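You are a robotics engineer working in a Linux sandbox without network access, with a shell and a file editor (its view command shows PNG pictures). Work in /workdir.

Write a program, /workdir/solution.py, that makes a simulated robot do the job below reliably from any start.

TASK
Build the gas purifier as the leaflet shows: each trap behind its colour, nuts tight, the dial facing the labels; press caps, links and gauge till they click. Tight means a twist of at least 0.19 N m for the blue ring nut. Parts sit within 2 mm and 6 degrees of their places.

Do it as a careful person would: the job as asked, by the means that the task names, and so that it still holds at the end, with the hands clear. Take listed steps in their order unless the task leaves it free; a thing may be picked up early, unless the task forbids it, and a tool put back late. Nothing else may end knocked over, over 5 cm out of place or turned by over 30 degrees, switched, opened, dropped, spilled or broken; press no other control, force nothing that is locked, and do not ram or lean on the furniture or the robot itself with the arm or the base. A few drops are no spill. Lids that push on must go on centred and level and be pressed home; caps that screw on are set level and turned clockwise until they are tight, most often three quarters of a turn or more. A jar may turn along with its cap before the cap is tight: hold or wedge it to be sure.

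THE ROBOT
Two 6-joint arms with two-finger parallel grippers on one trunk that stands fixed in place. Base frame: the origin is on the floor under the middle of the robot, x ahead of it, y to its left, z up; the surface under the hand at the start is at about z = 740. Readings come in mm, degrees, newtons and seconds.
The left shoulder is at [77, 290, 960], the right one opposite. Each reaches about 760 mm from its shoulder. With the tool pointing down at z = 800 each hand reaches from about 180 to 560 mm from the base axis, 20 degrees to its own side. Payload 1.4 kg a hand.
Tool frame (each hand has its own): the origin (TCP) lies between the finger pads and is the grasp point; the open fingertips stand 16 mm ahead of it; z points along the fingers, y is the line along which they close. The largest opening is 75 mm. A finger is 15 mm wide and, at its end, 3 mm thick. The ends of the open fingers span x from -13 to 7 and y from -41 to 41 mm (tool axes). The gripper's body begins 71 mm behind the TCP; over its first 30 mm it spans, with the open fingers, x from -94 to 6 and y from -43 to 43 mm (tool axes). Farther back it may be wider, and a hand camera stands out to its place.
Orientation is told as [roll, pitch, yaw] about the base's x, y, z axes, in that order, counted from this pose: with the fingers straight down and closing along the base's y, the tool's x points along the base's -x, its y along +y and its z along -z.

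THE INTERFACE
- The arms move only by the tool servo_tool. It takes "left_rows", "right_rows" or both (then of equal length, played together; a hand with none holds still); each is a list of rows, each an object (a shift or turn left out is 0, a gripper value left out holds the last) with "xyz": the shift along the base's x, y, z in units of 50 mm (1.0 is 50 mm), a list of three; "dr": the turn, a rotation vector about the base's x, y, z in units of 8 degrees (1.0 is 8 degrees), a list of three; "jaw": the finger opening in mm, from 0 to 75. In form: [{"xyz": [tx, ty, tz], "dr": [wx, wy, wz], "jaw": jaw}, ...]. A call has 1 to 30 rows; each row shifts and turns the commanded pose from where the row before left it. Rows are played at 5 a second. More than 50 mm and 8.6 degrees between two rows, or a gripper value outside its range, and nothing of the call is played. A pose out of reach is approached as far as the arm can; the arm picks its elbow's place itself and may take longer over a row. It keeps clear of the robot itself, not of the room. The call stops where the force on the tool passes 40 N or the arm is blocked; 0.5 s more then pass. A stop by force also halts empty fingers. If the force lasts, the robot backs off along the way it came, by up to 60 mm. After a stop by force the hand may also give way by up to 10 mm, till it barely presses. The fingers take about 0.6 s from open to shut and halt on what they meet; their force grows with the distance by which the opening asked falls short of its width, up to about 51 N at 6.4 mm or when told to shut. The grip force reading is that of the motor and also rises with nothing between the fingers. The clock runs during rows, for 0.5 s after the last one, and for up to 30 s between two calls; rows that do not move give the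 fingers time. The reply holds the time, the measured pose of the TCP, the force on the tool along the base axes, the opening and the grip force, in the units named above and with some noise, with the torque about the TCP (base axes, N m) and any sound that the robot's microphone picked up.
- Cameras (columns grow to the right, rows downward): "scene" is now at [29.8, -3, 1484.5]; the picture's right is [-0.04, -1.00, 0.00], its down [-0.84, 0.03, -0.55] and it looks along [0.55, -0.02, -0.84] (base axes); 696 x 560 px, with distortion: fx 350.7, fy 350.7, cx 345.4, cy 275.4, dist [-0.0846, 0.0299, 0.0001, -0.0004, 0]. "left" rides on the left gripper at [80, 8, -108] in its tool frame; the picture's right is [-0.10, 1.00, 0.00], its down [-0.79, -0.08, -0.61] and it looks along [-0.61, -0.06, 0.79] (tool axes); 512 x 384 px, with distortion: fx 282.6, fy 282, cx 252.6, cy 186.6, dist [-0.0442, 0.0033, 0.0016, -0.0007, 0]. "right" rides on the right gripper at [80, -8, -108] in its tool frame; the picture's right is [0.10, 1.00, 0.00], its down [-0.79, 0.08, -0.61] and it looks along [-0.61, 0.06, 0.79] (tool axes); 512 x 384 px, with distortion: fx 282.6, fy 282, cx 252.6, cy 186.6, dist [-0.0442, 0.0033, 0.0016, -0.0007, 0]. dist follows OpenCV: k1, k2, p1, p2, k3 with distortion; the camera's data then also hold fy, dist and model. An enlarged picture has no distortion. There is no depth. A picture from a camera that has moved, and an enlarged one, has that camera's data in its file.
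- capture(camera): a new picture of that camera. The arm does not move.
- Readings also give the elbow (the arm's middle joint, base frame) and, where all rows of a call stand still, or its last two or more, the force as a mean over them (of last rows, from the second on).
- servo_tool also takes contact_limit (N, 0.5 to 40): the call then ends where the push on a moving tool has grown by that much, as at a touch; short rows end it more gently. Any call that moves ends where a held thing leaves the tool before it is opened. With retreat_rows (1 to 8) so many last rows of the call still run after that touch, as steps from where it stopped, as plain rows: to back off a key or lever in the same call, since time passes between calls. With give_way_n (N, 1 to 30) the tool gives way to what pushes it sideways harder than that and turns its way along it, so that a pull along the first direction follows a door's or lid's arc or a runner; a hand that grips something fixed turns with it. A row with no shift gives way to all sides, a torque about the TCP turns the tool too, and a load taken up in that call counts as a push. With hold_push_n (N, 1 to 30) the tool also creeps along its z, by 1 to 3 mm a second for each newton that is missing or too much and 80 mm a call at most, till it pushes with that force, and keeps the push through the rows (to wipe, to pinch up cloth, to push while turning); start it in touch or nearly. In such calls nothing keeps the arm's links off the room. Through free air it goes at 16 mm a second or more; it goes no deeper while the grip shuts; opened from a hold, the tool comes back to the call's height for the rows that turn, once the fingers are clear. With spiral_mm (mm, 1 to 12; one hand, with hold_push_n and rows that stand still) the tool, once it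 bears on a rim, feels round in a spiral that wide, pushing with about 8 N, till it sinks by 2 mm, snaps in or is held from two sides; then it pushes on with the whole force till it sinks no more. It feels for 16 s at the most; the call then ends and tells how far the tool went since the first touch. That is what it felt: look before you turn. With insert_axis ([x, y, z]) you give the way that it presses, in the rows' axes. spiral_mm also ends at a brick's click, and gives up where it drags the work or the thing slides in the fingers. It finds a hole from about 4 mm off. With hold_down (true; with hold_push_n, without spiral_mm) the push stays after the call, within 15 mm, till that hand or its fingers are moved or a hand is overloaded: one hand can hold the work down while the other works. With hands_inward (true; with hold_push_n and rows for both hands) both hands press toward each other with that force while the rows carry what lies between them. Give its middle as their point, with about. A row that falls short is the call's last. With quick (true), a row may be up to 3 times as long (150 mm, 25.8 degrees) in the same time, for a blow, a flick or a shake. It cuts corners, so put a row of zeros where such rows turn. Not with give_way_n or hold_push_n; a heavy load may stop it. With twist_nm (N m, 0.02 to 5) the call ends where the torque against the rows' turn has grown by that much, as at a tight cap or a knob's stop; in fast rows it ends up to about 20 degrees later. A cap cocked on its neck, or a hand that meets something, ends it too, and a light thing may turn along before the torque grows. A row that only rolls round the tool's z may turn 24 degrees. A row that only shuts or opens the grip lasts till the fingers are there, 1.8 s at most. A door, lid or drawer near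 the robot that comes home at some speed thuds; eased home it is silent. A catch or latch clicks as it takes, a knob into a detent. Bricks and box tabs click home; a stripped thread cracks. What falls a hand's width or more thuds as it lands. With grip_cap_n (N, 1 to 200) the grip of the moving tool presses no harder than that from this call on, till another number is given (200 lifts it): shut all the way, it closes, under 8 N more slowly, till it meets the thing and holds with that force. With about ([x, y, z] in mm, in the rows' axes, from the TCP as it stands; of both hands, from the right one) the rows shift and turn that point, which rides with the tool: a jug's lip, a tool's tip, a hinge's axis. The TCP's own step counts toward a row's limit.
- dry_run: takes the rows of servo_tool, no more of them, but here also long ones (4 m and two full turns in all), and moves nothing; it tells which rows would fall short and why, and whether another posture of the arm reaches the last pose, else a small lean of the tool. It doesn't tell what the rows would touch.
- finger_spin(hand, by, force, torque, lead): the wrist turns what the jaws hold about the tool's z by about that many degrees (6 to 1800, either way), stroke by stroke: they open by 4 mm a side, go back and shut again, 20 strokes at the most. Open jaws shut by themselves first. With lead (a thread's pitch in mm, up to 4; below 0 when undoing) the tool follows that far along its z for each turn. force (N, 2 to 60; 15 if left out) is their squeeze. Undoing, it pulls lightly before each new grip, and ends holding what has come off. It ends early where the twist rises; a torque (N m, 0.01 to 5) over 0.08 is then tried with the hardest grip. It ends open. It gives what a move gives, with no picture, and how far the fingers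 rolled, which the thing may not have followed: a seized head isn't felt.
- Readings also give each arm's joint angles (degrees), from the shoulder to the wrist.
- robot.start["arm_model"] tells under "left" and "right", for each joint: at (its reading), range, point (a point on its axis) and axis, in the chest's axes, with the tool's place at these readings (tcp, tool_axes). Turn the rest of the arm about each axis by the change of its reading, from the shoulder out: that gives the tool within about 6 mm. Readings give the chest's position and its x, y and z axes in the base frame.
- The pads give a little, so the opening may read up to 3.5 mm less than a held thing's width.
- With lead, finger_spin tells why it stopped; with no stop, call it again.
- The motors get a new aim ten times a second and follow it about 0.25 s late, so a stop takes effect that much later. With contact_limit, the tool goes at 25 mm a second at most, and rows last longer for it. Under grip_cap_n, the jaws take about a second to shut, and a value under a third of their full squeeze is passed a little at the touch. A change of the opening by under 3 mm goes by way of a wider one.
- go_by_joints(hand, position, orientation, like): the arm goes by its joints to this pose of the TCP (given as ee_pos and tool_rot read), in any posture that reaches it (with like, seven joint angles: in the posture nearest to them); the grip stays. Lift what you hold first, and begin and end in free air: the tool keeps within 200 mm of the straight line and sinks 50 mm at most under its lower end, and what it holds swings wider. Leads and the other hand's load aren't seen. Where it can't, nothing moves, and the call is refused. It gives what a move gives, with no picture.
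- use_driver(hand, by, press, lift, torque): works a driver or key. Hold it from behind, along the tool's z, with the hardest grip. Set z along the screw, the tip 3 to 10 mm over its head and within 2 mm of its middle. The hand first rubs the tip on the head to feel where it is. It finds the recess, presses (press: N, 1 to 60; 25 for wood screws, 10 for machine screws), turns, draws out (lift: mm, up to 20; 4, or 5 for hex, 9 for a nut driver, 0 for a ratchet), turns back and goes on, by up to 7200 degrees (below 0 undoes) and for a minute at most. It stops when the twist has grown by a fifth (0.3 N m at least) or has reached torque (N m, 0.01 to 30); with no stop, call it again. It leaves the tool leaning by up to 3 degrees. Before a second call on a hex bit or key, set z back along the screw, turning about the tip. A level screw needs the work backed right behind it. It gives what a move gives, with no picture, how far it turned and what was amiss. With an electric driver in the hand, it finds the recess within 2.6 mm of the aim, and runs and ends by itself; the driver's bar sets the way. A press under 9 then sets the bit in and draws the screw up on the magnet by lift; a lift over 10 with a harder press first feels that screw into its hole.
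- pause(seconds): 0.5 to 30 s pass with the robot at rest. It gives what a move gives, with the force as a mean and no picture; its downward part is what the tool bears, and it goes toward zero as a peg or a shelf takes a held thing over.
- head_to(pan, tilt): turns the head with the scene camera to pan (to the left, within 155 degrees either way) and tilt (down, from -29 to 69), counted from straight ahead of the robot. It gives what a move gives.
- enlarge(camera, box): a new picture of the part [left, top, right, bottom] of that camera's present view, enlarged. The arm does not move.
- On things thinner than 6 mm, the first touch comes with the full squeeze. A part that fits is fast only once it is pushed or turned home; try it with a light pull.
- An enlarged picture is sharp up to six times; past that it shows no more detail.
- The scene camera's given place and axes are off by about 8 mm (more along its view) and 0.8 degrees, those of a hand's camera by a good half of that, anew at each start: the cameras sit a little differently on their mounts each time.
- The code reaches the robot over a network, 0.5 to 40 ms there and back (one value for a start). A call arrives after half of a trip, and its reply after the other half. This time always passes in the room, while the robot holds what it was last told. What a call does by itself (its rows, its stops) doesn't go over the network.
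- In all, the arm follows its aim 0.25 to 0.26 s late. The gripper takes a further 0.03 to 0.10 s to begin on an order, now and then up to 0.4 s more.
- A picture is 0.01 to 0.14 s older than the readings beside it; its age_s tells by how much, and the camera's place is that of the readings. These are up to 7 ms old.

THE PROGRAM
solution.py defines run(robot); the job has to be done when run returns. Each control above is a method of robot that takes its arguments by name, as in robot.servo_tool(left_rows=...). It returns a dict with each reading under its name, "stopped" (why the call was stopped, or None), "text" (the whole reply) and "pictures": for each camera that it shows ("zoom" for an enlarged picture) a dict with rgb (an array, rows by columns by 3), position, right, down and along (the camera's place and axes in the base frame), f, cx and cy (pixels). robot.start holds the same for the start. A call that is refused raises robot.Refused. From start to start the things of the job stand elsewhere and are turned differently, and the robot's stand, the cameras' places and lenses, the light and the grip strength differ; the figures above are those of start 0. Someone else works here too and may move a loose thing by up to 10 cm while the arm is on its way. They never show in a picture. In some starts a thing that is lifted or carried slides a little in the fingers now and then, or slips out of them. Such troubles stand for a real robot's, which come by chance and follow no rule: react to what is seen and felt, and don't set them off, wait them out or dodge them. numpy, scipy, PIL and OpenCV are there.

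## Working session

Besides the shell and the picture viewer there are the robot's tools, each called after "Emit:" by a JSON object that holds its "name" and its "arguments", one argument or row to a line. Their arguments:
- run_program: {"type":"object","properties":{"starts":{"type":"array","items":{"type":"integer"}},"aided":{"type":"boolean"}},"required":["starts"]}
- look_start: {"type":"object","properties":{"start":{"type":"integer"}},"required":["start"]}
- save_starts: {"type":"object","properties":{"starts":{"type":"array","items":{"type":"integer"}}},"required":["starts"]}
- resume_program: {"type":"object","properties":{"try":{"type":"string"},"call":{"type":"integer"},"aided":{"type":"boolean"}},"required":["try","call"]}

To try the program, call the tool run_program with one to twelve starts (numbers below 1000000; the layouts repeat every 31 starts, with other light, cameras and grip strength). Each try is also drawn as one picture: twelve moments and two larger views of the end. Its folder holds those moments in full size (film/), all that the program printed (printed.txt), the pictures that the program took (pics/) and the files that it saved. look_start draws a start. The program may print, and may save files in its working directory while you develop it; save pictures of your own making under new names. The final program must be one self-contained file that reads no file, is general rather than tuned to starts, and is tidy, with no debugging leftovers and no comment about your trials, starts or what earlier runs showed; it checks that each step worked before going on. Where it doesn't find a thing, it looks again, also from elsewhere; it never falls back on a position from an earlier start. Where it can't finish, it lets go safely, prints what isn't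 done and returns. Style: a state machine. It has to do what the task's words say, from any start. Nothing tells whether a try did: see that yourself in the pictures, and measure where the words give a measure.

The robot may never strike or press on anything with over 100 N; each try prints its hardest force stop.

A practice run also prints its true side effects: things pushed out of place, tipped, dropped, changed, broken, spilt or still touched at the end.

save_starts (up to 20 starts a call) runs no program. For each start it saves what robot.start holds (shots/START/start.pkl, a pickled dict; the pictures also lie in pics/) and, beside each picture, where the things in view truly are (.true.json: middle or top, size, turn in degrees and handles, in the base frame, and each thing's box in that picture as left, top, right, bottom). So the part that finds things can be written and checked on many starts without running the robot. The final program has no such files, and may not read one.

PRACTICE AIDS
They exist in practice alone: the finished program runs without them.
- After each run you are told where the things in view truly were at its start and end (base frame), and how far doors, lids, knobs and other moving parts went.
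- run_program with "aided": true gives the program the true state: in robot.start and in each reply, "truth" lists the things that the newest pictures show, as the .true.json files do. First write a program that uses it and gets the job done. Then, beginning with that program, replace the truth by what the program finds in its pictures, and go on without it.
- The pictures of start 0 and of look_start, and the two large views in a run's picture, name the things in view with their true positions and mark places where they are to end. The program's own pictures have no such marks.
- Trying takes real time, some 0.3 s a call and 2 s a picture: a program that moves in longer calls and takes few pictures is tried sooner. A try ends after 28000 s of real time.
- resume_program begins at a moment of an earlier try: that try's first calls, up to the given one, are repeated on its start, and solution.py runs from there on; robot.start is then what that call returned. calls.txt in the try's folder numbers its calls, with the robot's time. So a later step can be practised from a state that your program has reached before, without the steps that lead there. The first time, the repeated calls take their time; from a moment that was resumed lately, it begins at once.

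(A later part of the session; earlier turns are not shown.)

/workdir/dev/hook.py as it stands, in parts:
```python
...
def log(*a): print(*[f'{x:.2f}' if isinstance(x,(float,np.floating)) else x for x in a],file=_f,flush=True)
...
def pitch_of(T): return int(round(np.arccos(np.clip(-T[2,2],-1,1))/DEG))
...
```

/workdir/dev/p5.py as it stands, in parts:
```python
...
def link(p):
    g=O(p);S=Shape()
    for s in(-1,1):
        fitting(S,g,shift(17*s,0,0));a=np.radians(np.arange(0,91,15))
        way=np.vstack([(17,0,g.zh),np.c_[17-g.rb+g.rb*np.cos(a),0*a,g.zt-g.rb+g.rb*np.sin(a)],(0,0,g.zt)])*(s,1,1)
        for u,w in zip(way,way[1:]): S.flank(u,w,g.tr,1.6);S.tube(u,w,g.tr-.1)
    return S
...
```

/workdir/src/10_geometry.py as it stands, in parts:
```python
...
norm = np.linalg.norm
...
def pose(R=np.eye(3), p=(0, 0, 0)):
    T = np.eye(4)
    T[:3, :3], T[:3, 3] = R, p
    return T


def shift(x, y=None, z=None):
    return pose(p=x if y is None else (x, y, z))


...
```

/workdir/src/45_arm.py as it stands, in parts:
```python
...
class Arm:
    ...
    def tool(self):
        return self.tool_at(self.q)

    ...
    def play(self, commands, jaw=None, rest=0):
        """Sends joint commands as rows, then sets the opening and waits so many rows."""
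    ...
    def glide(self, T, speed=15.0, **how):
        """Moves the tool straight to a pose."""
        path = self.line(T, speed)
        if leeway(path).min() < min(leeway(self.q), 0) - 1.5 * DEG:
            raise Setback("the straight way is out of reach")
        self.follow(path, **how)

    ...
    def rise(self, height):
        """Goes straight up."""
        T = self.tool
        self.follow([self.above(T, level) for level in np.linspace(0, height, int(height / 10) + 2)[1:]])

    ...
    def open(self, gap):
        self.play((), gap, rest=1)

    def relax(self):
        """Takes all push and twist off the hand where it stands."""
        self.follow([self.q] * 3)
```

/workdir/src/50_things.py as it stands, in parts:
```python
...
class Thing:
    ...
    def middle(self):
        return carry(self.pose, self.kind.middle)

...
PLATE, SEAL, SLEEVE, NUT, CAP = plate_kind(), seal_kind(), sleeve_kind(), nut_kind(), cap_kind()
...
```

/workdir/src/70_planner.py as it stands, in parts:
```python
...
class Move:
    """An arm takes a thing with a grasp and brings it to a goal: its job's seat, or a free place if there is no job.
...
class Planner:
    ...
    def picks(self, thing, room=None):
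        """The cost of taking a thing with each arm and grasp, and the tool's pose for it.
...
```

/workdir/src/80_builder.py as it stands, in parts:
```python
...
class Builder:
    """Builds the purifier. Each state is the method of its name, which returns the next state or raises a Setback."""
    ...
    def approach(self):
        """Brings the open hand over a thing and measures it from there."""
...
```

Emit:
{"name": "run_program", "arguments": {
  "starts": [32,35,36,39,41],
  "aided": true
}}

```text
start 32: the program ran to its end; ended at 169 s after 145 calls; force stops 0; side effects: gas seal0 is still touched; picture: runs/030_start32/film.png
truly, at the start (base frame, mm): purifier plate middle [566.0, 91.0, 763.0], turned -89.0 degrees; seal disc middle [453.0, 481.0, 757.0], turned -90.0 degrees; orange moisture trap middle [533.0, 347.0, 793.0], turned -67.0 degrees; clear guard sleeve middle [354.0, 384.0, 785.0], turned -178.0 degrees; seal disc middle [453.0, 405.0, 757.0], turned -90.0 degrees; green oxygen trap middle [559.0, 560.0, 785.0], turned 175.0 degrees; clear guard sleeve middle [613.0, 405.0, 793.0], turned -90.0 degrees; seal disc middle [453.0, 329.0, 757.0], turned -90.0 degrees; black hydrocarbon trap middle [530.0, 423.0, 793.0], turned -60.0 degrees; clear guard sleeve middle [613.0, 329.0, 793.0], turned -90.0 degrees; blue ring nut middle [457.0, -129.0, 757.0], turned -90.0 degrees; sleeve cap middle [559.0, -283.0, 755.0], turned -67.0 degrees; blue ring nut middle [457.0, -205.0, 757.0], turned -90.0 degrees; sleeve cap middle [439.0, -45.0, 747.0], turned 168.0 degrees; blue ring nut middle [457.0, -281.0, 757.0], turned -90.0 degrees; sleeve cap middle [593.0, -392.0, 747.0], turned 51.0 degrees
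truly, at the end (base frame, mm): purifier plate middle [566.0, 91.0, 763.0], turned -89.0 degrees; seal disc middle [452.0, 477.0, 891.0], turned -93.0 degrees; orange moisture trap middle [533.0, 347.0, 793.0], turned -67.0 degrees; clear guard sleeve middle [354.0, 384.0, 785.0], turned -178.0 degrees; seal disc middle [453.0, 405.0, 757.0], turned -90.0 degrees; green oxygen trap middle [559.0, 560.0, 785.0], turned 175.0 degrees; clear guard sleeve middle [613.0, 405.0, 793.0], turned -90.0 degrees; seal disc middle [453.0, 329.0, 757.0], turned -90.0 degrees; black hydrocarbon trap middle [530.0, 423.0, 793.0], turned -60.0 degrees; clear guard sleeve middle [613.0, 329.0, 793.0], turned -90.0 degrees; blue ring nut middle [457.0, -129.0, 757.0], turned -90.0 degrees; sleeve cap middle [559.0, -283.0, 755.0], turned -67.0 degrees; blue ring nut middle [457.0, -205.0, 757.0], turned -90.0 degrees; sleeve cap middle [439.0, -45.0, 747.0], turned 168.0 degrees; blue ring nut middle [457.0, -281.0, 757.0], turned -90.0 degrees; sleeve cap middle [593.0, -392.0, 747.0], turned 51.0 degrees

start 35: the program ran to its end; ended at 210 s after 177 calls; force stops 0; side effects: gas seal2 is still touched; picture: runs/030_start35/film.png
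truly, at the start (base frame, mm): purifier plate middle [513.0, -7.0, 763.0], turned -85.0 degrees; seal disc middle [403.0, 381.0, 757.0], turned -90.0 degrees; orange moisture trap middle [483.0, 229.0, 793.0], turned -90.0 degrees; clear guard sleeve middle [336.0, 469.0, 785.0], turned -113.0 degrees; seal disc middle [403.0, 305.0, 757.0], turned -90.0 degrees; green oxygen trap middle [492.0, 372.0, 793.0], turned 105.0 degrees; clear guard sleeve middle [563.0, 305.0, 793.0], turned -90.0 degrees; seal disc middle [403.0, 229.0, 757.0], turned -90.0 degrees; black hydrocarbon trap middle [483.0, 305.0, 793.0], turned -90.0 degrees; clear guard sleeve middle [372.0, 140.0, 785.0], turned 18.0 degrees; blue ring nut middle [407.0, -229.0, 757.0], turned -90.0 degrees; sleeve cap middle [349.0, -139.0, 747.0], turned 153.0 degrees; blue ring nut middle [407.0, -305.0, 757.0], turned -90.0 degrees; sleeve cap middle [332.0, -332.0, 751.0], turned -98.0 degrees; blue ring nut middle [407.0, -381.0, 757.0], turned -90.0 degrees; sleeve cap middle [664.0, -299.0, 747.0], turned 140.0 degrees
truly, at the end (base frame, mm): purifier plate middle [513.0, -7.0, 763.0], turned -85.0 degrees; seal disc middle [547.0, -87.0, 770.0], turned 141.0 degrees; orange moisture trap middle [483.0, 229.0, 793.0], turned -90.0 degrees; clear guard sleeve middle [336.0, 469.0, 785.0], turned -113.0 degrees; seal disc middle [403.0, 305.0, 757.0], turned -90.0 degrees; green oxygen trap middle [492.0, 372.0, 793.0], turned 105.0 degrees; clear guard sleeve middle [563.0, 305.0, 793.0], turned -90.0 degrees; seal disc middle [406.0, 229.0, 893.0], turned -89.0 degrees; black hydrocarbon trap middle [483.0, 305.0, 793.0], turned -90.0 degrees; clear guard sleeve middle [372.0, 140.0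, 785.0], turned 18.0 degrees; blue ring nut middle [407.0, -229.0, 757.0], turned -90.0 degrees; sleeve cap middle [349.0, -139.0, 747.0], turned 153.0 degrees; blue ring nut middle [407.0, -305.0, 757.0], turned -90.0 degrees; sleeve cap middle [332.0, -332.0, 751.0], turned -98.0 degrees; blue ring nut middle [407.0, -381.0, 757.0], turned -90.0 degrees; sleeve cap middle [664.0, -299.0, 747.0], turned 140.0 degrees

start 36: the program ran to its end; ended at 169 s after 145 calls; force stops 0; side effects: gas seal2 is still touched; picture: runs/030_start36/film.png
truly, at the start (base frame, mm): purifier plate middle [467.0, 28.0, 763.0], turned -42.0 degrees; seal disc middle [453.0, 431.0, 757.0], turned -90.0 degrees; orange moisture trap middle [518.0, 299.0, 793.0], turned 53.0 degrees; clear guard sleeve middle [397.0, 504.0, 785.0], turned 34.0 degrees; seal disc middle [453.0, 355.0, 757.0], turned -90.0 degrees; green oxygen trap middle [514.0, 502.0, 785.0], turned -61.0 degrees; clear guard sleeve middle [353.0, 377.0, 785.0], turned -31.0 degrees; seal disc middle [453.0, 279.0, 757.0], turned -90.0 degrees; black hydrocarbon trap middle [515.0, 388.0, 793.0], turned 8.0 degrees; clear guard sleeve middle [613.0, 279.0, 793.0], turned -90.0 degrees; blue ring nut middle [457.0, -179.0, 757.0], turned -90.0 degrees; sleeve cap middle [553.0, -172.0, 755.0], turned 98.0 degrees; blue ring nut middle [457.0, -255.0, 757.0], turned -90.0 degrees; sleeve cap middle [385.0, -363.0, 751.0], turned 43.0 degrees; blue ring nut middle [457.0, -331.0, 757.0], turned -90.0 degrees; sleeve cap middle [358.0, -266.0, 747.0], turned 136.0 degrees
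truly, at the end (base frame, mm): purifier plate middle [467.0, 28.0, 763.0], turned -42.0 degrees; seal disc middle [453.0, 431.0, 757.0], turned -90.0 degrees; orange moisture trap middle [518.0, 299.0, 793.0], turned 53.0 degrees; clear guard sleeve middle [397.0, 504.0, 785.0], turned 34.0 degrees; seal disc middle [453.0, 355.0, 757.0], turned -90.0 degrees; green oxygen trap middle [514.0, 502.0, 785.0], turned -61.0 degrees; clear guard sleeve middle [353.0, 377.0, 785.0], turned -31.0 degrees; seal disc middle [452.0, 276.0, 893.0], turned -90.0 degrees; black hydrocarbon trap middle [515.0, 388.0, 793.0], turned 8.0 degrees; clear guard sleeve middle [613.0, 279.0, 793.0], turned -90.0 degrees; blue ring nut middle [457.0, -179.0, 757.0], turned -90.0 degrees; sleeve cap middle [553.0, -172.0, 755.0], turned 98.0 degrees; blue ring nut middle [457.0, -255.0, 757.0], turned -90.0 degrees; sleeve cap middle [385.0, -363.0, 751.0], turned 43.0 degrees; blue ring nut middle [457.0, -331.0, 757.0], turned -90.0 degrees; sleeve cap middle [358.0, -266.0, 747.0], turned 136.0 degrees

start 39: the program ran to its end; ended at 173 s after 145 calls; force stops 0; side effects: gas seal1 is still touched; picture: runs/030_start39/film.png
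truly, at the start (base frame, mm): purifier plate middle [541.0, 41.0, 763.0], turned -90.0 degrees; seal disc middle [453.0, 431.0, 757.0], turned -90.0 degrees; orange moisture trap middle [533.0, 279.0, 793.0], turned -90.0 degrees; clear guard sleeve middle [373.0, 493.0, 785.0], turned -167.0 degrees; seal disc middle [453.0, 355.0, 757.0], turned -90.0 degrees; green oxygen trap middle [519.0, 436.0, 793.0], turned -180.0 degrees; clear guard sleeve middle [613.0, 355.0, 793.0], turned -90.0 degrees; seal disc middle [453.0, 279.0, 757.0], turned -90.0 degrees; black hydrocarbon trap middle [533.0, 363.0, 793.0], turned -27.0 degrees; clear guard sleeve middle [412.0, -31.0, 785.0], turned -165.0 degrees; blue ring nut middle [457.0, -179.0, 757.0], turned -90.0 degrees; sleeve cap middle [400.0, 81.0, 747.0], turned -132.0 degrees; blue ring nut middle [457.0, -255.0, 757.0], turned -90.0 degrees; sleeve cap middle [572.0, -201.0, 755.0], turned -42.0 degrees; blue ring nut middle [457.0, -331.0, 757.0], turned -90.0 degrees; sleeve cap middle [663.0, -144.0, 751.0], turned -159.0 degrees
truly, at the end (base frame, mm): purifier plate middle [541.0, 41.0, 763.0], turned -90.0 degrees; seal disc middle [453.0, 431.0, 757.0], turned -90.0 degrees; orange moisture trap middle [533.0, 279.0, 793.0], turned -90.0 degrees; clear guard sleeve middle [373.0, 493.0, 785.0], turned -167.0 degrees; seal disc middle [452.0, 353.0, 889.0], turned -91.0 degrees; green oxygen trap middle [519.0, 436.0, 793.0], turned -180.0 degrees; clear guard sleeve middle [613.0, 355.0, 793.0], turned -90.0 degrees; seal disc middle [453.0, 279.0, 757.0], turned -90.0 degrees; black hydrocarbon trap middle [533.0, 363.0, 793.0], turned -27.0 degrees; clear guard sleeve middle [412.0, -31.0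, 785.0], turned -165.0 degrees; blue ring nut middle [457.0, -179.0, 757.0], turned -90.0 degrees; sleeve cap middle [400.0, 81.0, 747.0], turned -132.0 degrees; blue ring nut middle [457.0, -255.0, 757.0], turned -90.0 degrees; sleeve cap middle [572.0, -201.0, 755.0], turned -42.0 degrees; blue ring nut middle [457.0, -331.0, 757.0], turned -90.0 degrees; sleeve cap middle [663.0, -144.0, 751.0], turned -159.0 degrees

start 41: the program ran to its end; ended at 308 s after 272 calls; force stops 0; side effects: gas seal0 is still touched; picture: runs/030_start41/film.png
truly, at the start (base frame, mm): purifier plate middle [490.0, -59.0, 763.0], turned 90.0 degrees; seal disc middle [403.0, 331.0, 757.0], turned -90.0 degrees; orange moisture trap middle [483.0, 179.0, 793.0], turned -90.0 degrees; clear guard sleeve middle [341.0, 412.0, 785.0], turned 12.0 degrees; seal disc middle [403.0, 255.0, 757.0], turned -90.0 degrees; green oxygen trap middle [484.0, 409.0, 785.0], turned -118.0 degrees; clear guard sleeve middle [563.0, 255.0, 793.0], turned -90.0 degrees; seal disc middle [403.0, 179.0, 757.0], turned -90.0 degrees; black hydrocarbon trap middle [483.0, 255.0, 793.0], turned -90.0 degrees; clear guard sleeve middle [621.0, -27.0, 785.0], turned -157.0 degrees; blue ring nut middle [387.0, -281.0, 757.0], turned -99.0 degrees; sleeve cap middle [355.0, 22.0, 747.0], turned -79.0 degrees; blue ring nut middle [407.0, -355.0, 757.0], turned -90.0 degrees; sleeve cap middle [318.0, -108.0, 747.0], turned 141.0 degrees; blue ring nut middle [407.0, -431.0, 757.0], turned -90.0 degrees; sleeve cap middle [605.0, -196.0, 747.0], turned 140.0 degrees
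truly, at the end (base frame, mm): purifier plate middle [469.0, -40.0, 763.0], turned 88.0 degrees; seal disc middle [403.0, 329.0, 889.0], turned -93.0 degrees; orange moisture trap middle [483.0, 179.0, 793.0], turned -90.0 degrees; clear guard sleeve middle [341.0, 412.0, 785.0], turned 12.0 degrees; seal disc middle [403.0, 255.0, 757.0], turned -90.0 degrees; green oxygen trap middle [484.0, 409.0, 785.0], turned -118.0 degrees; clear guard sleeve middle [563.0, 255.0, 793.0], turned -90.0 degrees; seal disc middle [403.0, 179.0, 757.0], turned -90.0 degrees; black hydrocarbon trap middle [483.0, 255.0, 793.0], turned -90.0 degrees; clear guard sleeve middle [621.0, -27.0, 785.0], turned -157.0 degrees; blue ring nut middle [387.0, -281.0, 757.0], turned -99.0 degrees; sleeve cap middle [307.0, -228.0, 747.0], turned -110.0 degrees; blue ring nut middle [407.0, -355.0, 757.0], turned -90.0 degrees; sleeve cap middle [318.0, -108.0, 747.0], turned 141.0 degrees; blue ring nut middle [407.0, -431.0, 757.0], turned -90.0 degrees; sleeve cap middle [306.0, -306.0, 747.0], turned 130.0 degrees
```

```bash
cd /workdir && for s in 32 35 36 39 41; do echo "== $s"; ./L _start$s | awk '/^ miss/{n++; if(n>5) next} !/^ miss/{if($1!="INSERT")n=0} {print}' | grep -E "^ g |MOVE|SETBACK|see_load|miss|CRASH|check|approach" | cut -c1-130 | sed 's/fix0[^ ]* //' | head -$([ $s = 41 ] && echo 45 || echo 15); done
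```

```text
== 32
MOVE seal left cost7.0 g6 [468. 471. 757.] p16>16 seat [599. 163. 768.] 
 #15 approach 0.78/133 [0.4 0.2 0.][-0. -0.1 0.]
 g [0.6 0.6 -0.1][0.1 0.4 -0.] 52.10 [1.2 0.6 0.7] true[1.4 0.3 0.2]0
 g [2.3 0.7 1.8][0. 0.2 -0.] 34.00 [0.5 -0.6 0.4] true[2.4 -0.6 5.5]8
 g [-7.4 -0.8 -30.2][0.1 0.5 0.1] 34.00 [1. 0.4 -1.] true[0.8 -0.2 4.1]8
 #16 see_load 0.68/111 [0.6 0.7 3.7][-7.7 0.1 -2.1]
 miss [-0.5 -2. 36.1][-7.4 0.1 -2.4] #17 load0.69/107 F [-1. 0.2 0.2] true[-1. 0.3 1.4]7
 miss [-0.6 2. 11.7][-0.2 0.3 0.2] #18 load0.72/107 F [-0.4 0. 0.4] true[-0.8 0.6 0.8]1
 miss [1. -1. 14.7][-0.2 0. 0.1] #19 load0.72/107 F [0.7 -0.2 6.] true[-1.5 0.5 0.8]1
 miss [0.5 2.2 9.7][0.5 0.2 0.2] #20 load0.67/107 F [0.8 0.7 2.3] true[-1. 0.4 0.8]1
 miss [-2.9 0.2 14.7][0.2 0.7 0.1] #21 load0.69/107 F [1.5 -0.5 6.3] true[-0.6 0.5 0.8]1
SETBACK INSERT the seal does not go in
MOVE seal left cost8.7 g6 [601. 165. 780.] p16>16 seat [600. 163. 768.] 
 #31 see_load 0.67/107 [-0.5 0.3 0.8][0.2 0.3 0.1]
 miss [-5.3 -3.6 24.4][0.2 1.6 -0.2] #32 load0.58/107 F [-0.6 1.3 0.7] true[-0.3 0.2 1.1]2
== 35
MOVE seal left cost8.6 g4 [411. 385. 757.] p0>0 table [380. 0. 739.] 
 #15 approach 0.72/134 [-0.3 0.2 0.7][0. 0. -0.]
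 g [1.6 0.4 0.5][-0.3 0.1 0.] 51.90 [0.4 1.3 -0.4] true[-2.4 0.9 0.2]0
 g [1.2 0.7 1.2][-0.2 0.1 0.] 34.00 [-1.5 0.2 0.8] true[-2.2 1.4 1.9]1
 g [1.7 1.1 -33.][-0.3 0. 0.1] 34.00 [1.4 0.5 -0.6] true[-2.7 0.7 0.6]2
 #16 see_load 0.66/108 [0. -0. 0.8][0.9 -0.4 -0.]
 miss [-3.5 -2.1 21.6][1. -0.3 0.3] #17 load0.68/108 F [-0.5 -0.2 0.3] true[-0.7 -0.9 -0.4]1
 miss [0.2 1.9 5.1][0.1 0.2 0.2] #18 load0.66/108 F [0.4 -0.2 0.7] true[-0.5 -0.9 0.1]0
 miss [-0.9 0.2 1.5][-0.2 -0.5 -0.1] #19 load0.74/108 F [-0.4 -0.3 4.8] true[-1.3 -0.2 0.8]0
MOVE seal right cost8.0 g6 [379. 0. 742.] p16>16 seat [554. -84. 768.] 
 #22 approach 0.73/134 [-0.3 0.4 0.3][0.1 -0.3 -0.]
 g [1. -0.4 0.1][-0. 0.3 -0.1] 52.10 [-0.3 -0.5 1.6] true[-0.6 0.1 -1.7]0
 g [0.9 -0.5 0.][0. 0.2 -0.] 34.70 [-0.4 0.4 2.6] true[-0.8 0.1 -0.8]0
 g [-7. -1.2 -32.2][0. 0.7 -0.] 34.70 [0.1 0.2 -0.1] true[-1. 0.6 -1.9]1
 #23 see_load 0.64/105 [-0. 0.3 -2.1][0.8 -0.6 0.1]
== 36
MOVE seal left cost7.9 g7 [462. 290. 757.] p24>24 seat [560. 4. 768.] 
 #15 approach 0.77/133 [-0.5 -0.4 0.7][-0. -0.2 0.]
 g [1.4 0.3 0.7][0.3 0.6 -0.1] 51.90 [-0.1 -0.8 0.6] true[1.8 0.7 0.9]0
 g [1.3 0.6 1.2][0.2 0.5 -0.1] 34.60 [0.9 -1. 1.4] true[1.5 -1.6 3.3]8
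 g [-11.6 0.5 -30.1][0.1 0.5 -0.] 34.60 [0.9 0. -0.3] true[1.6 -0.6 3.5]8
 #16 see_load 0.68/94 [0.2 1. 2.4][-7.2 3.2 -3.4]
 miss [-1.6 1. 32.][-7. 3.4 -3.4] #17 load0.62/97 F [-1.9 0.5 -0.4] true[-0.4 0.6 0.5]8
 miss [-0.4 -0.6 14.8][-0.1 0.2 -0.4] #18 load0.63/97 F [1.1 -0.4 2.3] true[-0.4 0.4 0.7]1
 miss [2.1 1.2 10.1][0.2 -0.3 0.] #19 load0.63/97 F [0.8 0. 3.9] true[-0.9 -0.3 0.4]0
 miss [0.1 -1. 14.8][-0.2 0. -0.2] #20 load0.64/97 F [1.2 0.1 4.3] true[-0.9 -0.2 0.7]0
 miss [1.2 -0.6 14.4][-0.5 -0.2 0.1] #21 load0.62/97 F [1.1 -0.6 -0.2] true[-1. 0.4 0.1]0
SETBACK INSERT the seal does not go in
MOVE seal left cost9.4 g7 [561. 5. 782.] p24>24 seat [560. 4. 768.] 
 #31 see_load 0.68/97 [-0. 0.2 0.2][0.1 -0.2 0.1]
 miss [-2.3 -3.3 32.6][-0.4 0. -0.1] #32 load0.60/97 F [-2.4 1.5 -0.4] true[-0.5 0.1 0.9]0
== 39
MOVE seal left cost7.3 g6 [446. 353. 757.] p16>16 seat [561. 123. 768.] 
 #15 approach 0.74/134 [-0.8 -0.1 0.7][0. 0. 0.]
 g [1.5 0.1 0.4][0.1 0.6 0.2] 52.00 [0.5 0.3 0.] true[2.1 1.6 0.3]0
 g [1.5 0.4 1.4][-0.1 0.2 -0.1] 34.70 [0.1 0.7 3.7] true[2.5 1.3 2.2]4
 g [-7.4 1.4 -30.6][-0.4 0.1 0.] 34.70 [-0.3 -0.1 -1.6] true[1.5 1.6 1.]4
 #16 see_load 0.66/109 [0.2 -0.3 1.5][3. -1.9 0.9]
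 miss [-0.9 1.2 31.4][3.3 -1.8 1.3] #17 load0.62/107 F [-2.3 -0.1 -0.1] true[-0. -0.1 1.1]4
 miss [-1.3 0.6 13.][-0.1 0.1 0.1] #18 load0.68/107 F [0.7 -0.1 -0.2] true[0.3 0.4 0.5]1
 miss [0.5 -1.2 11.7][-0.2 0.1 0.] #19 load0.70/107 F [0.5 -0.5 4.] true[-0.5 0.2 0.8]1
 miss [1.4 0. 11.6][0.1 -0.3 0.] #20 load0.71/107 F [-0.6 0.5 5.1] true[-0.4 -0. 0.9]1
 miss [0.5 -0.3 11.6][0.1 0.2 -0.] #21 load0.69/107 F [0.2 0.1 5.3] true[-0.6 0.3 0.9]1
SETBACK INSERT the seal does not go in
MOVE seal left cost8.7 g6 [560. 125. 781.] p16>16 seat [561. 123. 768.] 
 #31 see_load 0.66/107 [-0.7 0.5 1.][0.1 0.4 -0.]
 miss [0.3 1.1 31.4][0.3 0.3 -0.] #32 load0.61/107 F [-3.5 1.2 -0.6] true[-0.3 -0.1 1.1]1
== 41
MOVE cap right cost0.0 g9 [346. 28. 747.] p0>0 table [300. -220. 740.] 
 #15 approach 0.83/143 [-0.3 0.1 0.4][0.1 -0.1 -0.]
 g [-0.2 -0.4 0.][0.1 0.1 -0.2] 59.10 [0.3 0.2 0.9] true[0.1 0.7 0.1]0
 g [0.2 -0.7 0.6][-0. 0.1 -0.2] 41.90 [0.9 0.7 1.7] true[-0.9 1.2 0.7]0
 g [1.9 -0.9 -32.3][0. 0.5 -0.2] 41.90 [0. 1.1 -1.7] true[-0.8 1.8 -1.3]1
 #16 see_load 0.79/115 [-0.1 0.2 0.5][0.6 0.2 -0.]
 miss [2.3 0.7 22.1][0.6 -0.4 0.1] #17 load0.70/114 F [-0.1 -0.3 -0.1] true[-1. -0.1 0.4]1
 miss [-2.3 -1.2 4.6][-0.3 0.2 -0.] #18 load0.72/115 F [-0.2 -0.5 -0.7] true[-0.5 -0.3 -0.2]0
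 miss [-1.7 -1.5 -0.2][0.2 0. -0.1] #19 load0.74/115 F [0.2 -0.8 5.9] true[-1.1 0.1 0.7]0
MOVE link right cost0.3 g40 [493. -239. 768.] p13>0 table [480. -300. 748.] 
MOVE link right cost0.3 g40 [496. -241. 763.] p13>0 table [480. -300. 748.] 
 #25 approach 0.65/174 [0.2 -0.1 0.4][-0.8 0.5 0.1]
 g [1.9 -2.4 0.9][0.3 0.2 -0.2] 21.90 [-0.8 0.2 -0.3] 
 g [2.2 -2.7 1.3][0.5 0.3 -0.2] 5.30 [-1.7 -1.4 2.1] 
 g [-4.3 -5.1 -30.3][0.7 0.2 -0.2] 5.30 [1.8 -0.8 -0.5] 
 #26 see_load 0.70/86 [-0.7 0.2 0.9][4.3 -1.1 0.1]
 miss [0.4 5.9 20.6][3.7 -1.7 0.] #27 load0.56/88 F [0.4 0.3 -0.6] 
 miss [-0.8 -0.5 5.1][-0.2 0. -0.2] #28 load0.60/86 F [-0.6 0.9 0.4] 
 miss [-1.1 0.4 -0.8][0.3 0.3 0.] #29 load0.57/82 F [0.7 0.1 3.9] 
MOVE cap right cost0.4 g11 [596. -190. 747.] p16>16 table [300. -300. 740.] 
 #32 approach 0.82/145 [-0.3 0. 0.3][-0.1 -0.1 -0.]
 g [0. 0.7 -0.3][-0.2 0. -0.1] 59.30 [0.5 0.9 1.1] true[0.4 -1.2 -0.2]0
 g [-0.2 0.4 1.3][-0.1 -0.1 -0.1] 41.60 [1.9 0.6 2.7] true[-0.3 -0. 1.3]0
 g [-8.7 0.2 -32.][-0. 0.1 -0.2] 41.60 [-3.7 -1.4 0.2] true[-0.3 -0.8 -0.]0
 #33 see_load 0.87/103 [-0.3 0.3 1.2][-0.4 0. -0.1]
 miss [1.8 2.3 23.2][0.1 -0.3 0.6] #34 load0.80/100 F [0.3 0.4 -0.4] true[-0.7 0.2 0.1]0
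 miss [-2.9 0.1 5.2][-0.2 0.7 -0.3] #35 load0.79/101 F [-0.3 0.8 0.7] true[-1.1 -0.6 0.1]1
 miss [-2.8 0.7 -0.2][0.3 -0.3 0.] #36 load0.84/102 F [-2. 0.8 10.1] true[-1.1 -0.1 0.4]0
MOVE socket right cost0.6 g4 [455. -53. 757.] p0>0 table [451. -23. 740.] 
 g [-0.8 0.6 -0.1][-0.1 -0.1 -0.] 58.90 [0.3 -0.4 1.7] 
 g [-0.8 0.8 -0.1][0. -0.1 -0.1] 43.10 [0.9 -0.7 2.5] 
MOVE seal left cost6.4 g5 [395. 337. 757.] p8>8 seat [438. 51. 768.] 
 #41 approach 0.76/133 [-0.4 0.2 0.7][0. -0.1 -0.]
 g [1.2 -1.3 0.4][0.3 0.4 0.2] 52.20 [0.9 -0.7 0.1] true[3.5 2. 0.4]0
 g [0.9 -1.1 1.4][-0.1 0.1 0.3] 34.00 [-0.1 -0.1 2.4] true[3. 0.6 3.4]7
 g [-3.3 0.1 -32.7][-0.1 0.3 0.2] 34.00 [0. 0. -0.5] true[2.9 -0.5 2.]7
 #42 see_load 0.63/108 [-0.3 1. 1.7][-5.9 3.1 -0.9]
 miss [-0.8 2.5 30.8][-5.6 2.9 -1.3] #43 load0.54/110 F [-1.9 1. -0.1] true[-0.3 0.4 1.7]6
 miss [-0.4 -0.2 13.8][-0.1 0.3 0.] #44 load0.64/110 F [0.1 -0.5 0.5] true[-0.6 1.3 1.7]1
 miss [-0.3 0.2 11.5][-0.2 0. -0.2] #45 load0.69/110 F [0.3 0.3 4.] true[-0.6 0.9 2.]1
 miss [-1.1 0.1 11.4][-0.1 0.2 -0.1] #46 load0.68/108 F [1.2 0.2 4.6] true[0.1 1.1 2.1]1
 miss [0.6 0.2 11.4][-0.3 -0. 0.2] #47 load0.67/108 F [0.5 0.4 3.9] true[-0.5 0.9 2.1]1
SETBACK INSERT the seal does not go in
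MOVE seal left cost8.1 g5 [437. 54. 782.] p8>8 seat [438. 51. 768.] 
 #57 see_load 0.64/108 [-0.7 0.2 1.3][0.7 0.4 0.1]
```

```bash
cd /workdir && ./L 029_start9 | awk '/MOVE sleeve/{f=1} f' | grep -E "MOVE|SETBACK|miss|check|snap" | sed 's/fix0[^ ]* //;s/load//' | cut -c1-110 | awk '/MOVE/{n=0} /miss/{n++; if(n==1) next} {print}'
```

```text
MOVE sleeve left cost3.4 g12 [621. 149. 785.] p24>24 seat [508. 29. 778.] 
 miss [0. 0. 87.3][0.1 0.9 -0.3] #164 0.44/308 F [1.8 -0.5 0.7] true[-0.9 -0.2 -1.1]1
 miss [-1.2 0.8 76.7][-0.1 0.8 -0.1] #165 0.51/267 F [1.8 -1.3 -0.4] true[-0.5 -1.1 -0.6]0
 #167 check 0.53/350 [-0.5 -0.1 0.9][-0.6 -0.3 0.]
MOVE sleeve left cost2.4 g10 [331. 217. 785.] p8>8 seat [424. 25. 778.] 
 miss [-1.4 0.1 85.1][0.4 1.2 0.] #173 0.53/316 F [0.9 -0.9 0.] true[0.2 -0.7 -1.]1
 miss [-0.6 0.2 78.][0.3 0.2 -0.] #174 0.50/292 F [1.2 -1.6 -0.2] true[1.2 -0.9 -0.9]1
 #176 check 0.68/347 [-0.7 0. 1.6][-0.4 -0.1 0.]
MOVE sleeve left cost1.9 g10 [368. 506. 785.] p8>8 seat [340. 22. 778.] 
 miss [-1.9 -0.3 87.8][-0.3 0.3 -0.1] #182 0.47/318 F [-0.1 -0.3 0.] true[0.2 -2.4 -1.7]1
 miss [-0.7 0.4 76.3][0.9 0.7 0.1] #183 0.50/292 F [0.3 -0.5 0.1] true[0.7 -2.2 -1.2]2
 #185 check 0.63/347 [-0.3 -0.4 2.2][-1.7 -1. -0.]
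MOVE nut left cost4.6 g14 [414. -183. 757.] p38>38 seat [508. 29. 772.] 
SETBACK CARRY stopped in row 12 (left hand): the held thing left the tool; the commanded pose is now the measu
MOVE nut left cost3.7 g11 [440. -124. 753.] p20>16 seat [508. 29. 772.] 
 miss [-1. 1.3 82.3][0.5 1.2 0.1] #195 0.66/216 F [1.5 -1.1 0.1] true[-0.3 0.5 0.7]1
 miss [-0.7 -0.5 74.5][-0. 0.1 -0.] #196 0.58/211 F [2.3 -1.4 0.] true[0.5 0.3 -0.5]0
 #198 check 0.58/196 [0.3 0.2 0.1][-0.2 -0.3 0.]
MOVE nut left cost5.3 g6 [508. 29. 781.] p38>38 seat [508. 29. 769.] stroke25
MOVE nut right cost3.5 g11 [413. -258. 757.] p16>16 seat [424. 25. 772.] 
 miss [-1.8 0.3 84.3][-0.4 0.7 0.3] #207 0.59/222 F [0.2 0.2 -0.5] true[-0.6 -1.1 1.7]1
 miss [1.4 -1.5 73.3][-0.7 0.2 -0.] #208 0.62/197 F [-0.6 0.6 0.8] true[-0.8 -1.5 0.8]1
 #210 check 0.56/198 [0.2 0.7 -0.1][0.2 -0.1 0.]
MOVE nut right cost7.0 g17 [424. 25. 781.] p54>54 seat [424. 25. 769.] stroke35
MOVE nut right cost2.5 g9 [412. -334. 757.] p0>0 seat [340. 21. 772.] 
 miss [-1.8 0.6 85.1][-0.7 0.2 0.3] #219 0.59/245 F [-0.7 -0.5 -0.2] true[0.3 -2.1 2.]1
 miss [1.9 -1.3 80.5][0.1 0.1 -0.2] #220 0.63/241 F [-0.3 1.6 7.3] true[0.7 -2.2 1.5]0
 miss [0.6 -0.4 72.5][-0.3 0. -0.2] #221 0.66/233 F [-0.5 0.9 0.4] true[0. -2.1 1.6]1
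 #223 check 0.56/192 [-0.2 0.6 0.][0.3 0.2 -0.]
MOVE nut left cost2.9 g7 [340. 21. 781.] p28>28 seat [340. 21. 769.] stroke80
MOVE cap left cost2.9 g12 [305. -210. 747.] p24>24 seat [508. 29. 859.] 
 miss [0.3 1.8 12.5][0.2 0.3 0.2] #232 0.78/94 F [0.3 0. 0.6] true[0.4 -0.2 -0.]1
 miss [0.7 -0.8 7.3][-0.1 -0.4 -0.1] #233 0.73/94 F [0.2 0.2 3.4] true[0.1 0.3 0.2]0
 miss [-0.6 -0. 4.5][-0. -0.1 0.1] #234 0.74/95 F [1. 0.3 0.7] true[0.4 -0.4 0.]0
 ! heard: snap
 #236 check 0.86/131 [-0.8 0. 0.9][-0.3 -0.3 -0.]
MOVE cap right cost2.0 g11 [534. -409. 747.] p16>16 seat [424. 25. 859.] 
 miss [-0.4 -0. 13.2][0.2 0.1 0.1] #242 0.71/105 F [-0.4 -0.2 1.] true[-1. -0.9 1.3]0
 miss [0.7 0.3 1.4][0. -0.1 -0.] #243 0.73/102 F [0.7 -0.9 0.5] true[-1.1 -1.4 1.1]0
 ! heard: snap
 #245 check 0.81/145 [-0.3 0.4 0.2][-0.1 0. 0.]
MOVE cap right cost3.9 g13 [651. -281. 747.] p31>31 seat [340. 21. 860.] 
 miss [-2.6 0.5 12.3][-0. 0.1 0.1] #251 0.72/98 F [-0.4 0.9 0.3] true[-0.9 -2.1 1.2]0
 miss [3.3 1.9 7.2][0.8 -0.1 0.1] #252 0.72/98 F [-0.7 0.4 3.2] true[-0.8 -2.5 1.3]1
 miss [2.4 -0.1 7.5][0.6 -0.5 0.1] #253 0.73/98 F [-1.1 0.2 2.2] true[-0.9 -2.5 1.]1
 miss [1.8 0.7 7.4][0.7 -0.5 0.] #254 0.73/98 F [-0.1 0.7 2.7] true[-1.2 -2.3 1.1]1
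 miss [1.1 -0.1 7.5][0.6 -0.3 0.1] #255 0.72/98 F [-1.4 -0.5 4.] true[-0.6 -2.4 1.]1
 miss [2.2 -0.3 7.6][0.5 -0.5 0.2] #256 0.72/98 F [-0.8 -0.5 2.9] true[-0.7 -2.3 0.9]1
 miss [0.3 -0.4 7.6][0.5 -0.5 -0.1] #257 0.73/97 F [0.1 0.4 2.7] true[-0.7 -2.1 0.9]0
 miss [-0.3 -1.1 7.6][0.3 -0.4 0.1] #258 0.72/98 F [-0.5 0.5 2.9] true[-1.1 -2.5 1.9]0
 miss [1.6 0.5 7.4][0.3 -0.3 0.1] #259 0.72/98 F [-0.9 -0.6 3.5] true[-1.1 -2.1 1.1]0
 miss [-0.6 -0.2 7.4][0.3 -0.6 -0.] #260 0.73/98 F [0.2 0.7 3.4] true[-0.9 -2.3 1.1]0
 miss [1.2 -1.5 7.4][0.6 -0.3 0.] #261 0.73/98 F [-0.2 -0.8 3.] true[-0.7 -2.1 1.1]1
 miss [1.6 1.9 7.1][0.4 -0.6 -0.1] #262 0.72/98 F [-1. -0.3 2.6] true[-1. -2.5 1.4]0
SETBACK INSERT the cap does not go in
MOVE cap right cost3.5 g13 [341. 23. 873.] p31>31 table [320. 240. 740.] 
 miss [-0.7 -1. 6.][-0.4 0. -0.1] #266 0.61/98 F [-0.4 0.5 1.2] true[-3.1 -3.1 1.7]0
 miss [0.3 -0.2 -0.9][0.2 0. 0.] #267 0.77/98 F [0.5 0.9 -0.3] true[-3.1 -3. 1.6]0
MOVE cap left cost1.4 g9 [319. 237. 747.] p0>0 seat [340. 21. 860.] 
 miss [-1.1 -0.1 13.][0.2 0.1 -0.] #273 0.68/105 F [-0.2 -1. 0.3] true[0.6 -0.5 -0.5]0
 miss [1.1 -0.3 1.6][0.1 0.5 -0.1] #274 0.65/105 F [1.1 0.7 1.7] true[0.4 -1.3 -0.1]1
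 ! heard: snap
 #276 check 0.78/143 [0.4 0.6 0.7][-0.4 -0.1 0.]
MOVE link right cost4.2 g40 [378. -85. 760.] p2>0 table [340. -100. 740.] 
 miss [-0.2 -0.1 5.4][-0.1 0. -0.] #282 0.50/91 F [0.3 -0.2 0.] 
 miss [-0.9 -1.8 -2.6][-0.2 0.8 -0.] #283 0.48/91 F [-0.8 -0.4 3.3] 
MOVE link left cost2.7 g38 [338. -102. 760.] p20>20 seat [463. 83. 763.] 
SETBACK CARRY stopped in row 1 (left hand): the held thing left the tool; the commanded pose is now the measur
MOVE link right cost6.5 g45 [634. -170. 760.] p25>25 table [380. 200. 740.] 
 miss [-17.6 -28.7 -1.7][-1.4 1.3 -0.2] #292 0.39/98 F [0.3 -0.6 8.8] 
 miss [-17.5 -32.2 -1.7][-2.6 1. -0.3] #293 0.38/98 F [-0.6 -2. 9.7] 
MOVE link left cost3.2 g45 [364. 166. 760.] p25>25 seat [463. 83. 763.] 
 miss [-4. 1.6 12.7][1.2 2.9 -0.5] #299 0.51/130 F [-0.6 -0.1 1.1] 
 miss [1.6 -0.6 7.4][-0.3 -0.5 0.1] #300 0.53/115 F [-0.5 0.5 4.3] 
 miss [0.3 -0.3 2.1][0.3 0.3 0.] #301 0.46/106 F [-0.5 0. -0.4] 
 ! heard: snap
 #303 check 0.63/149 [0.1 0.2 -0.][-0.3 0.1 -0.]
MOVE link right cost17.0 g2 [348. -122. 747.] p14>5 table [360. -100. 748.] 
 miss [-1.2 -1.2 3.8][-0.2 0. -0.1] #310 0.43/199 F [-0.8 0.3 0.8] 
 miss [-2.2 -0.4 -1.][-0.1 0.2 -0.1] #311 0.44/199 F [-0.7 -0.1 3.6] 
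MOVE link right cost9.2 g5 [338. -100. 746.] p47>48 table [460. -180. 748.] 
 miss [-0.7 -1.3 3.7][-0. 0.3 0.1] #318 0.52/155 F [-0.6 -0.3 -0.1] 
 miss [-0.1 -1. 3.6][-0.4 -0.1 -0.] #319 0.52/155 F [-4.7 -1.9 7.2] 
MOVE link left cost3.6 g38 [459. -181. 768.] p20>20 seat [379. 79. 763.] 
 miss [1.4 1.9 12.8][0.3 0.2 -0.] #325 0.54/139 F [0.1 0.8 0.2] 
 miss [-3.1 -1.6 9.7][0.3 0.6 -0.] #326 0.53/121 F [-1. 0. 4.3] 
 miss [-0.3 -0.4 5.][0.6 0.2 -0.] #327 0.60/115 F [0.5 0. 0.6] 
 ! heard: snap
 #329 check 0.68/146 [0.1 0.2 0.1][0. -0.2 0.4]
MOVE gauge right cost4.4 g33 [342. -295. 771.] p8>8 table [320. -100. 740.] 
 miss [-1.1 -0.9 4.6][-0.3 0.3 0.1] #335 0.66/91 F [0. -0.1 -0.2] 
 miss [-0.5 -1.3 -1.][-0.1 -0. 0.2] #336 0.66/89 F [0.4 -1. 4.3] 
MOVE gauge left cost2.8 g150 [319. -102. 771.] p24>24 seat [529. 86. 763.] 
 miss [-0. 2. 12.8][0.8 0.3 0.2] #342 0.54/160 F [0.9 0.1 -0.1] 
 miss [-0.2 -2.5 7.][-0.2 -0.1 0.2] #343 0.53/146 F [0.6 0.6 2.] 
 miss [-2.3 -0.7 9.][-0.5 0.6 0.2] #344 0.55/148 F [0.7 1.2 5.3] 
 miss [-1. 1.1 9.1][-0.2 0.5 0.] #345 0.57/148 F [0.5 0.5 4.4] 
 miss [-0.1 -0.3 9.3][-0.4 0.5 0.1] #346 0.56/144 F [1. -0.1 5.6] 
 miss [0.7 -0.3 9.2][0. 0.4 0.1] #347 0.55/144 F [1.2 -0.3 7.] 
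 miss [0.1 1. 9.3][0.3 0.2 -0.1] #348 0.56/145 F [0.9 -0.3 6.8] 
 miss [-0.1 -2.4 3.1][0.8 0. 0.1] #349 0.57/141 F [0.7 0.7 -0.4] 
 ! heard: snap
 #351 check 0.68/155 [-0.1 0.4 0.9][-0.5 0.6 -0.1]
```

```bash
cd /workdir && python3 - <<'E'
p='src/45_arm.py';s=open(p).read()
s=s.replace('''    def relax(self):''','''    def shut(self):
        """Shuts the fingers, with the joints' lead taken off so that the hand does not creep on meanwhile."""
        self.play([self.q], 0, rest=1)

    def relax(self):''')
open(p,'w').write(s)
E
cat > /tmp/x.py <<'E'
def run(robot):
    cv2.setNumThreads(1);b=Builder(robot);globals()['STOP']=lambda b:True;b.run();sc=b.scene;arm=b.arms[0]
    seals=sorted([t for t in sc.loose if t.kind is SEAL],key=lambda t:t.middle[1])
    i=0
    for g in (4,6,8,3):
      for up in (0,1,2,3,4):
       try:
        i+=1;t=seals[i%2];c,tools=b.planner.picks(t)
        if not c[0,g]<np.inf: log('X no',g);continue
        T=tools[0,g].copy();T[2,3]=(t.pose@SEAL.grasps[g])[2,3]+up
        b.move=m=Move(0,arm,t,g,T,None,None);b.approach()
        def tr():
            x=min([x for x in b.link.readings['truth'] if 'seal' in x['name']],key=lambda x:norm(x['centre']-t.middle));return x['centre'][2],x['tilt']
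        arm.glide(m.tool,10,rest=1);z0=arm.tool[2,3]-m.tool[2,3];arm.shut();z1=arm.tool[2,3]-m.tool[2,3];a=tr();gap=arm.gap
        arm.rise(6);arm.play((),rest=8);z2=arm.tool[2,3]-m.tool[2,3]
        log('X',pitch_of(T),'up',up,'z',z0,z1,a,gap,'lift',z2-z1,tr(),arm.gap)
        arm.glide(shift(0,0,z1+1)@m.tool,5,rest=1);arm.open(52);arm.rise(30)
       except Exception as e: log('X',repr(e));sc.loose+=[t]*(t not in sc.loose)
E
./mk "$(cat /tmp/x.py)"
```

```text
(no output)
```

Emit:
{"name": "run_program", "arguments": {
  "starts": [39],
  "aided": true
}}

```text
start 39: the program ran to its end; ended at 312 s after 247 calls; force stops 0; side effects: none; picture: runs/031_start39/film.png
truly, at the start (base frame, mm): purifier plate middle [541.0, 41.0, 763.0], turned -90.0 degrees; seal disc middle [453.0, 431.0, 757.0], turned -90.0 degrees; orange moisture trap middle [533.0, 279.0, 793.0], turned -90.0 degrees; clear guard sleeve middle [373.0, 493.0, 785.0], turned -167.0 degrees; seal disc middle [453.0, 355.0, 757.0], turned -90.0 degrees; green oxygen trap middle [519.0, 436.0, 793.0], turned -180.0 degrees; clear guard sleeve middle [613.0, 355.0, 793.0], turned -90.0 degrees; seal disc middle [453.0, 279.0, 757.0], turned -90.0 degrees; black hydrocarbon trap middle [533.0, 363.0, 793.0], turned -27.0 degrees; clear guard sleeve middle [412.0, -31.0, 785.0], turned -165.0 degrees; blue ring nut middle [457.0, -179.0, 757.0], turned -90.0 degrees; sleeve cap middle [400.0, 81.0, 747.0], turned -132.0 degrees; blue ring nut middle [457.0, -255.0, 757.0], turned -90.0 degrees; sleeve cap middle [572.0, -201.0, 755.0], turned -42.0 degrees; blue ring nut middle [457.0, -331.0, 757.0], turned -90.0 degrees; sleeve cap middle [663.0, -144.0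, 751.0], turned -159.0 degrees
truly, at the end (base frame, mm): purifier plate middle [541.0, 41.0, 763.0], turned -90.0 degrees; seal disc middle [453.0, 430.0, 757.0], turned -90.0 degrees; orange moisture trap middle [533.0, 279.0, 793.0], turned -90.0 degrees; clear guard sleeve middle [373.0, 493.0, 785.0], turned -167.0 degrees; seal disc middle [471.0, 351.0, 766.0], turned -69.0 degrees; green oxygen trap middle [518.0, 436.0, 793.0], turned -179.0 degrees; clear guard sleeve middle [613.0, 355.0, 793.0], turned -90.0 degrees; seal disc middle [472.0, 284.0, 766.0], turned -118.0 degrees; black hydrocarbon trap middle [533.0, 363.0, 793.0], turned -26.0 degrees; clear guard sleeve middle [412.0, -31.0, 785.0], turned -165.0 degrees; blue ring nut middle [457.0, -179.0, 757.0], turned -90.0 degrees; sleeve cap middle [400.0, 81.0, 747.0], turned -132.0 degrees; blue ring nut middle [457.0, -255.0, 757.0], turned -90.0 degrees; sleeve cap middle [572.0, -201.0, 755.0], turned -42.0 degrees; blue ring nut middle [457.0, -331.0, 757.0], turned -90.0 degrees; sleeve cap middle [663.0, -144.0, 751.0], turned -159.0 degrees
```

```bash
cd /workdir && ./L | grep "^X"
```

```text
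X 0 up 0 z -0.49 -0.39 (758.0, 3) 34.50 lift 4.49 (762.0, 3) 34.50
X 0 up 1 z -0.24 0.16 (758.0, 1) 34.20 lift 5.04 (763.0, 1) 34.20
X 0 up 2 z -0.35 -0.46 (758.0, 3) 34.80 lift 4.82 (763.0, 3) 34.80
X 0 up 3 z -0.67 -0.47 (758.0, 3) 34.00 lift 4.41 (762.0, 3) 34.00
X 0 up 4 z -1.04 -0.74 (758.0, 3) 33.80 lift 3.91 (761.0, 3) 33.80
X 16 up 0 z -1.30 -1.20 (757.0, 0) 33.60 lift 3.90 (761.0, 0) 33.60
X 16 up 1 z -1.58 -1.28 (759.0, 5) 34.70 lift 3.91 (762.0, 5) 34.70
X 16 up 2 z -1.72 -1.43 (759.0, 4) 33.70 lift 4.72 (763.0, 4) 33.70
X Setback('stopped in row 1 (left hand): the held thing left the tool; the commanded pose is now the measured one')
X 16 up 4 z -0.46 -0.07 (757.0, 0) 33.40 lift 4.21 (761.0, 0) 33.40
X Setback('the seal is not where it was')
X Setback('the seal is not where it was')
X Setback('the seal is not where it was')
X Setback('the seal is not where it was')
X Setback('the seal is not where it was')
X 15 up 0 z -1.59 -1.30 (766.0, 88) 25.70 lift 0.51 (766.0, 88) 25.70
X 15 up 1 z -1.19 2.46 (767.0, 90) 4.80 lift 4.00 (770.0, 90) 4.80
X Setback('the seal is not where it was')
X Setback('the seal is not where it was')
X Setback('the seal is not where it was')
```

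```bash
cd /workdir && sed -i 's/for up in (0,1,2,3,4):/for jaw,up in product((33.8,32),(-1,0.7,2.4)):/; s/arm.shut()/arm.play([arm.q],jaw,rest=2)/; s/pitch_of(T),.up./pitch_of(T),jaw,"up"/' /tmp/x.py && ./mk "$(cat /tmp/x.py)"
```

```text
(no output)
```

Emit:
{"name": "run_program", "arguments": {
  "starts": [39],
  "aided": true
}}

```text
start 39: the program ran to its end; ended at 406 s after 333 calls; force stops 0; side effects: none; picture: runs/032_start39/film.png
truly, at the start (base frame, mm): purifier plate middle [541.0, 41.0, 763.0], turned -90.0 degrees; seal disc middle [453.0, 431.0, 757.0], turned -90.0 degrees; orange moisture trap middle [533.0, 279.0, 793.0], turned -90.0 degrees; clear guard sleeve middle [373.0, 493.0, 785.0], turned -167.0 degrees; seal disc middle [453.0, 355.0, 757.0], turned -90.0 degrees; green oxygen trap middle [519.0, 436.0, 793.0], turned -180.0 degrees; clear guard sleeve middle [613.0, 355.0, 793.0], turned -90.0 degrees; seal disc middle [453.0, 279.0, 757.0], turned -90.0 degrees; black hydrocarbon trap middle [533.0, 363.0, 793.0], turned -27.0 degrees; clear guard sleeve middle [412.0, -31.0, 785.0], turned -165.0 degrees; blue ring nut middle [457.0, -179.0, 757.0], turned -90.0 degrees; sleeve cap middle [400.0, 81.0, 747.0], turned -132.0 degrees; blue ring nut middle [457.0, -255.0, 757.0], turned -90.0 degrees; sleeve cap middle [572.0, -201.0, 755.0], turned -42.0 degrees; blue ring nut middle [457.0, -331.0, 757.0], turned -90.0 degrees; sleeve cap middle [663.0, -144.0, 751.0], turned -159.0 degrees
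truly, at the end (base frame, mm): purifier plate middle [541.0, 41.0, 763.0], turned -90.0 degrees; seal disc middle [453.0, 431.0, 757.0], turned -90.0 degrees; orange moisture trap middle [534.0, 279.0, 793.0], turned -90.0 degrees; clear guard sleeve middle [373.0, 493.0, 785.0], turned -167.0 degrees; seal disc middle [461.0, 359.0, 757.0], turned -89.0 degrees; green oxygen trap middle [519.0, 436.0, 793.0], turned -180.0 degrees; clear guard sleeve middle [613.0, 355.0, 793.0], turned -90.0 degrees; seal disc middle [461.0, 282.0, 757.0], turned -74.0 degrees; black hydrocarbon trap middle [533.0, 363.0, 793.0], turned -27.0 degrees; clear guard sleeve middle [412.0, -31.0, 785.0], turned -165.0 degrees; blue ring nut middle [457.0, -179.0, 757.0], turned -90.0 degrees; sleeve cap middle [400.0, 81.0, 747.0], turned -132.0 degrees; blue ring nut middle [457.0, -255.0, 757.0], turned -90.0 degrees; sleeve cap middle [572.0, -201.0, 755.0], turned -42.0 degrees; blue ring nut middle [457.0, -331.0, 757.0], turned -90.0 degrees; sleeve cap middle [663.0, -144.0, 751.0], turned -159.0 degrees
```

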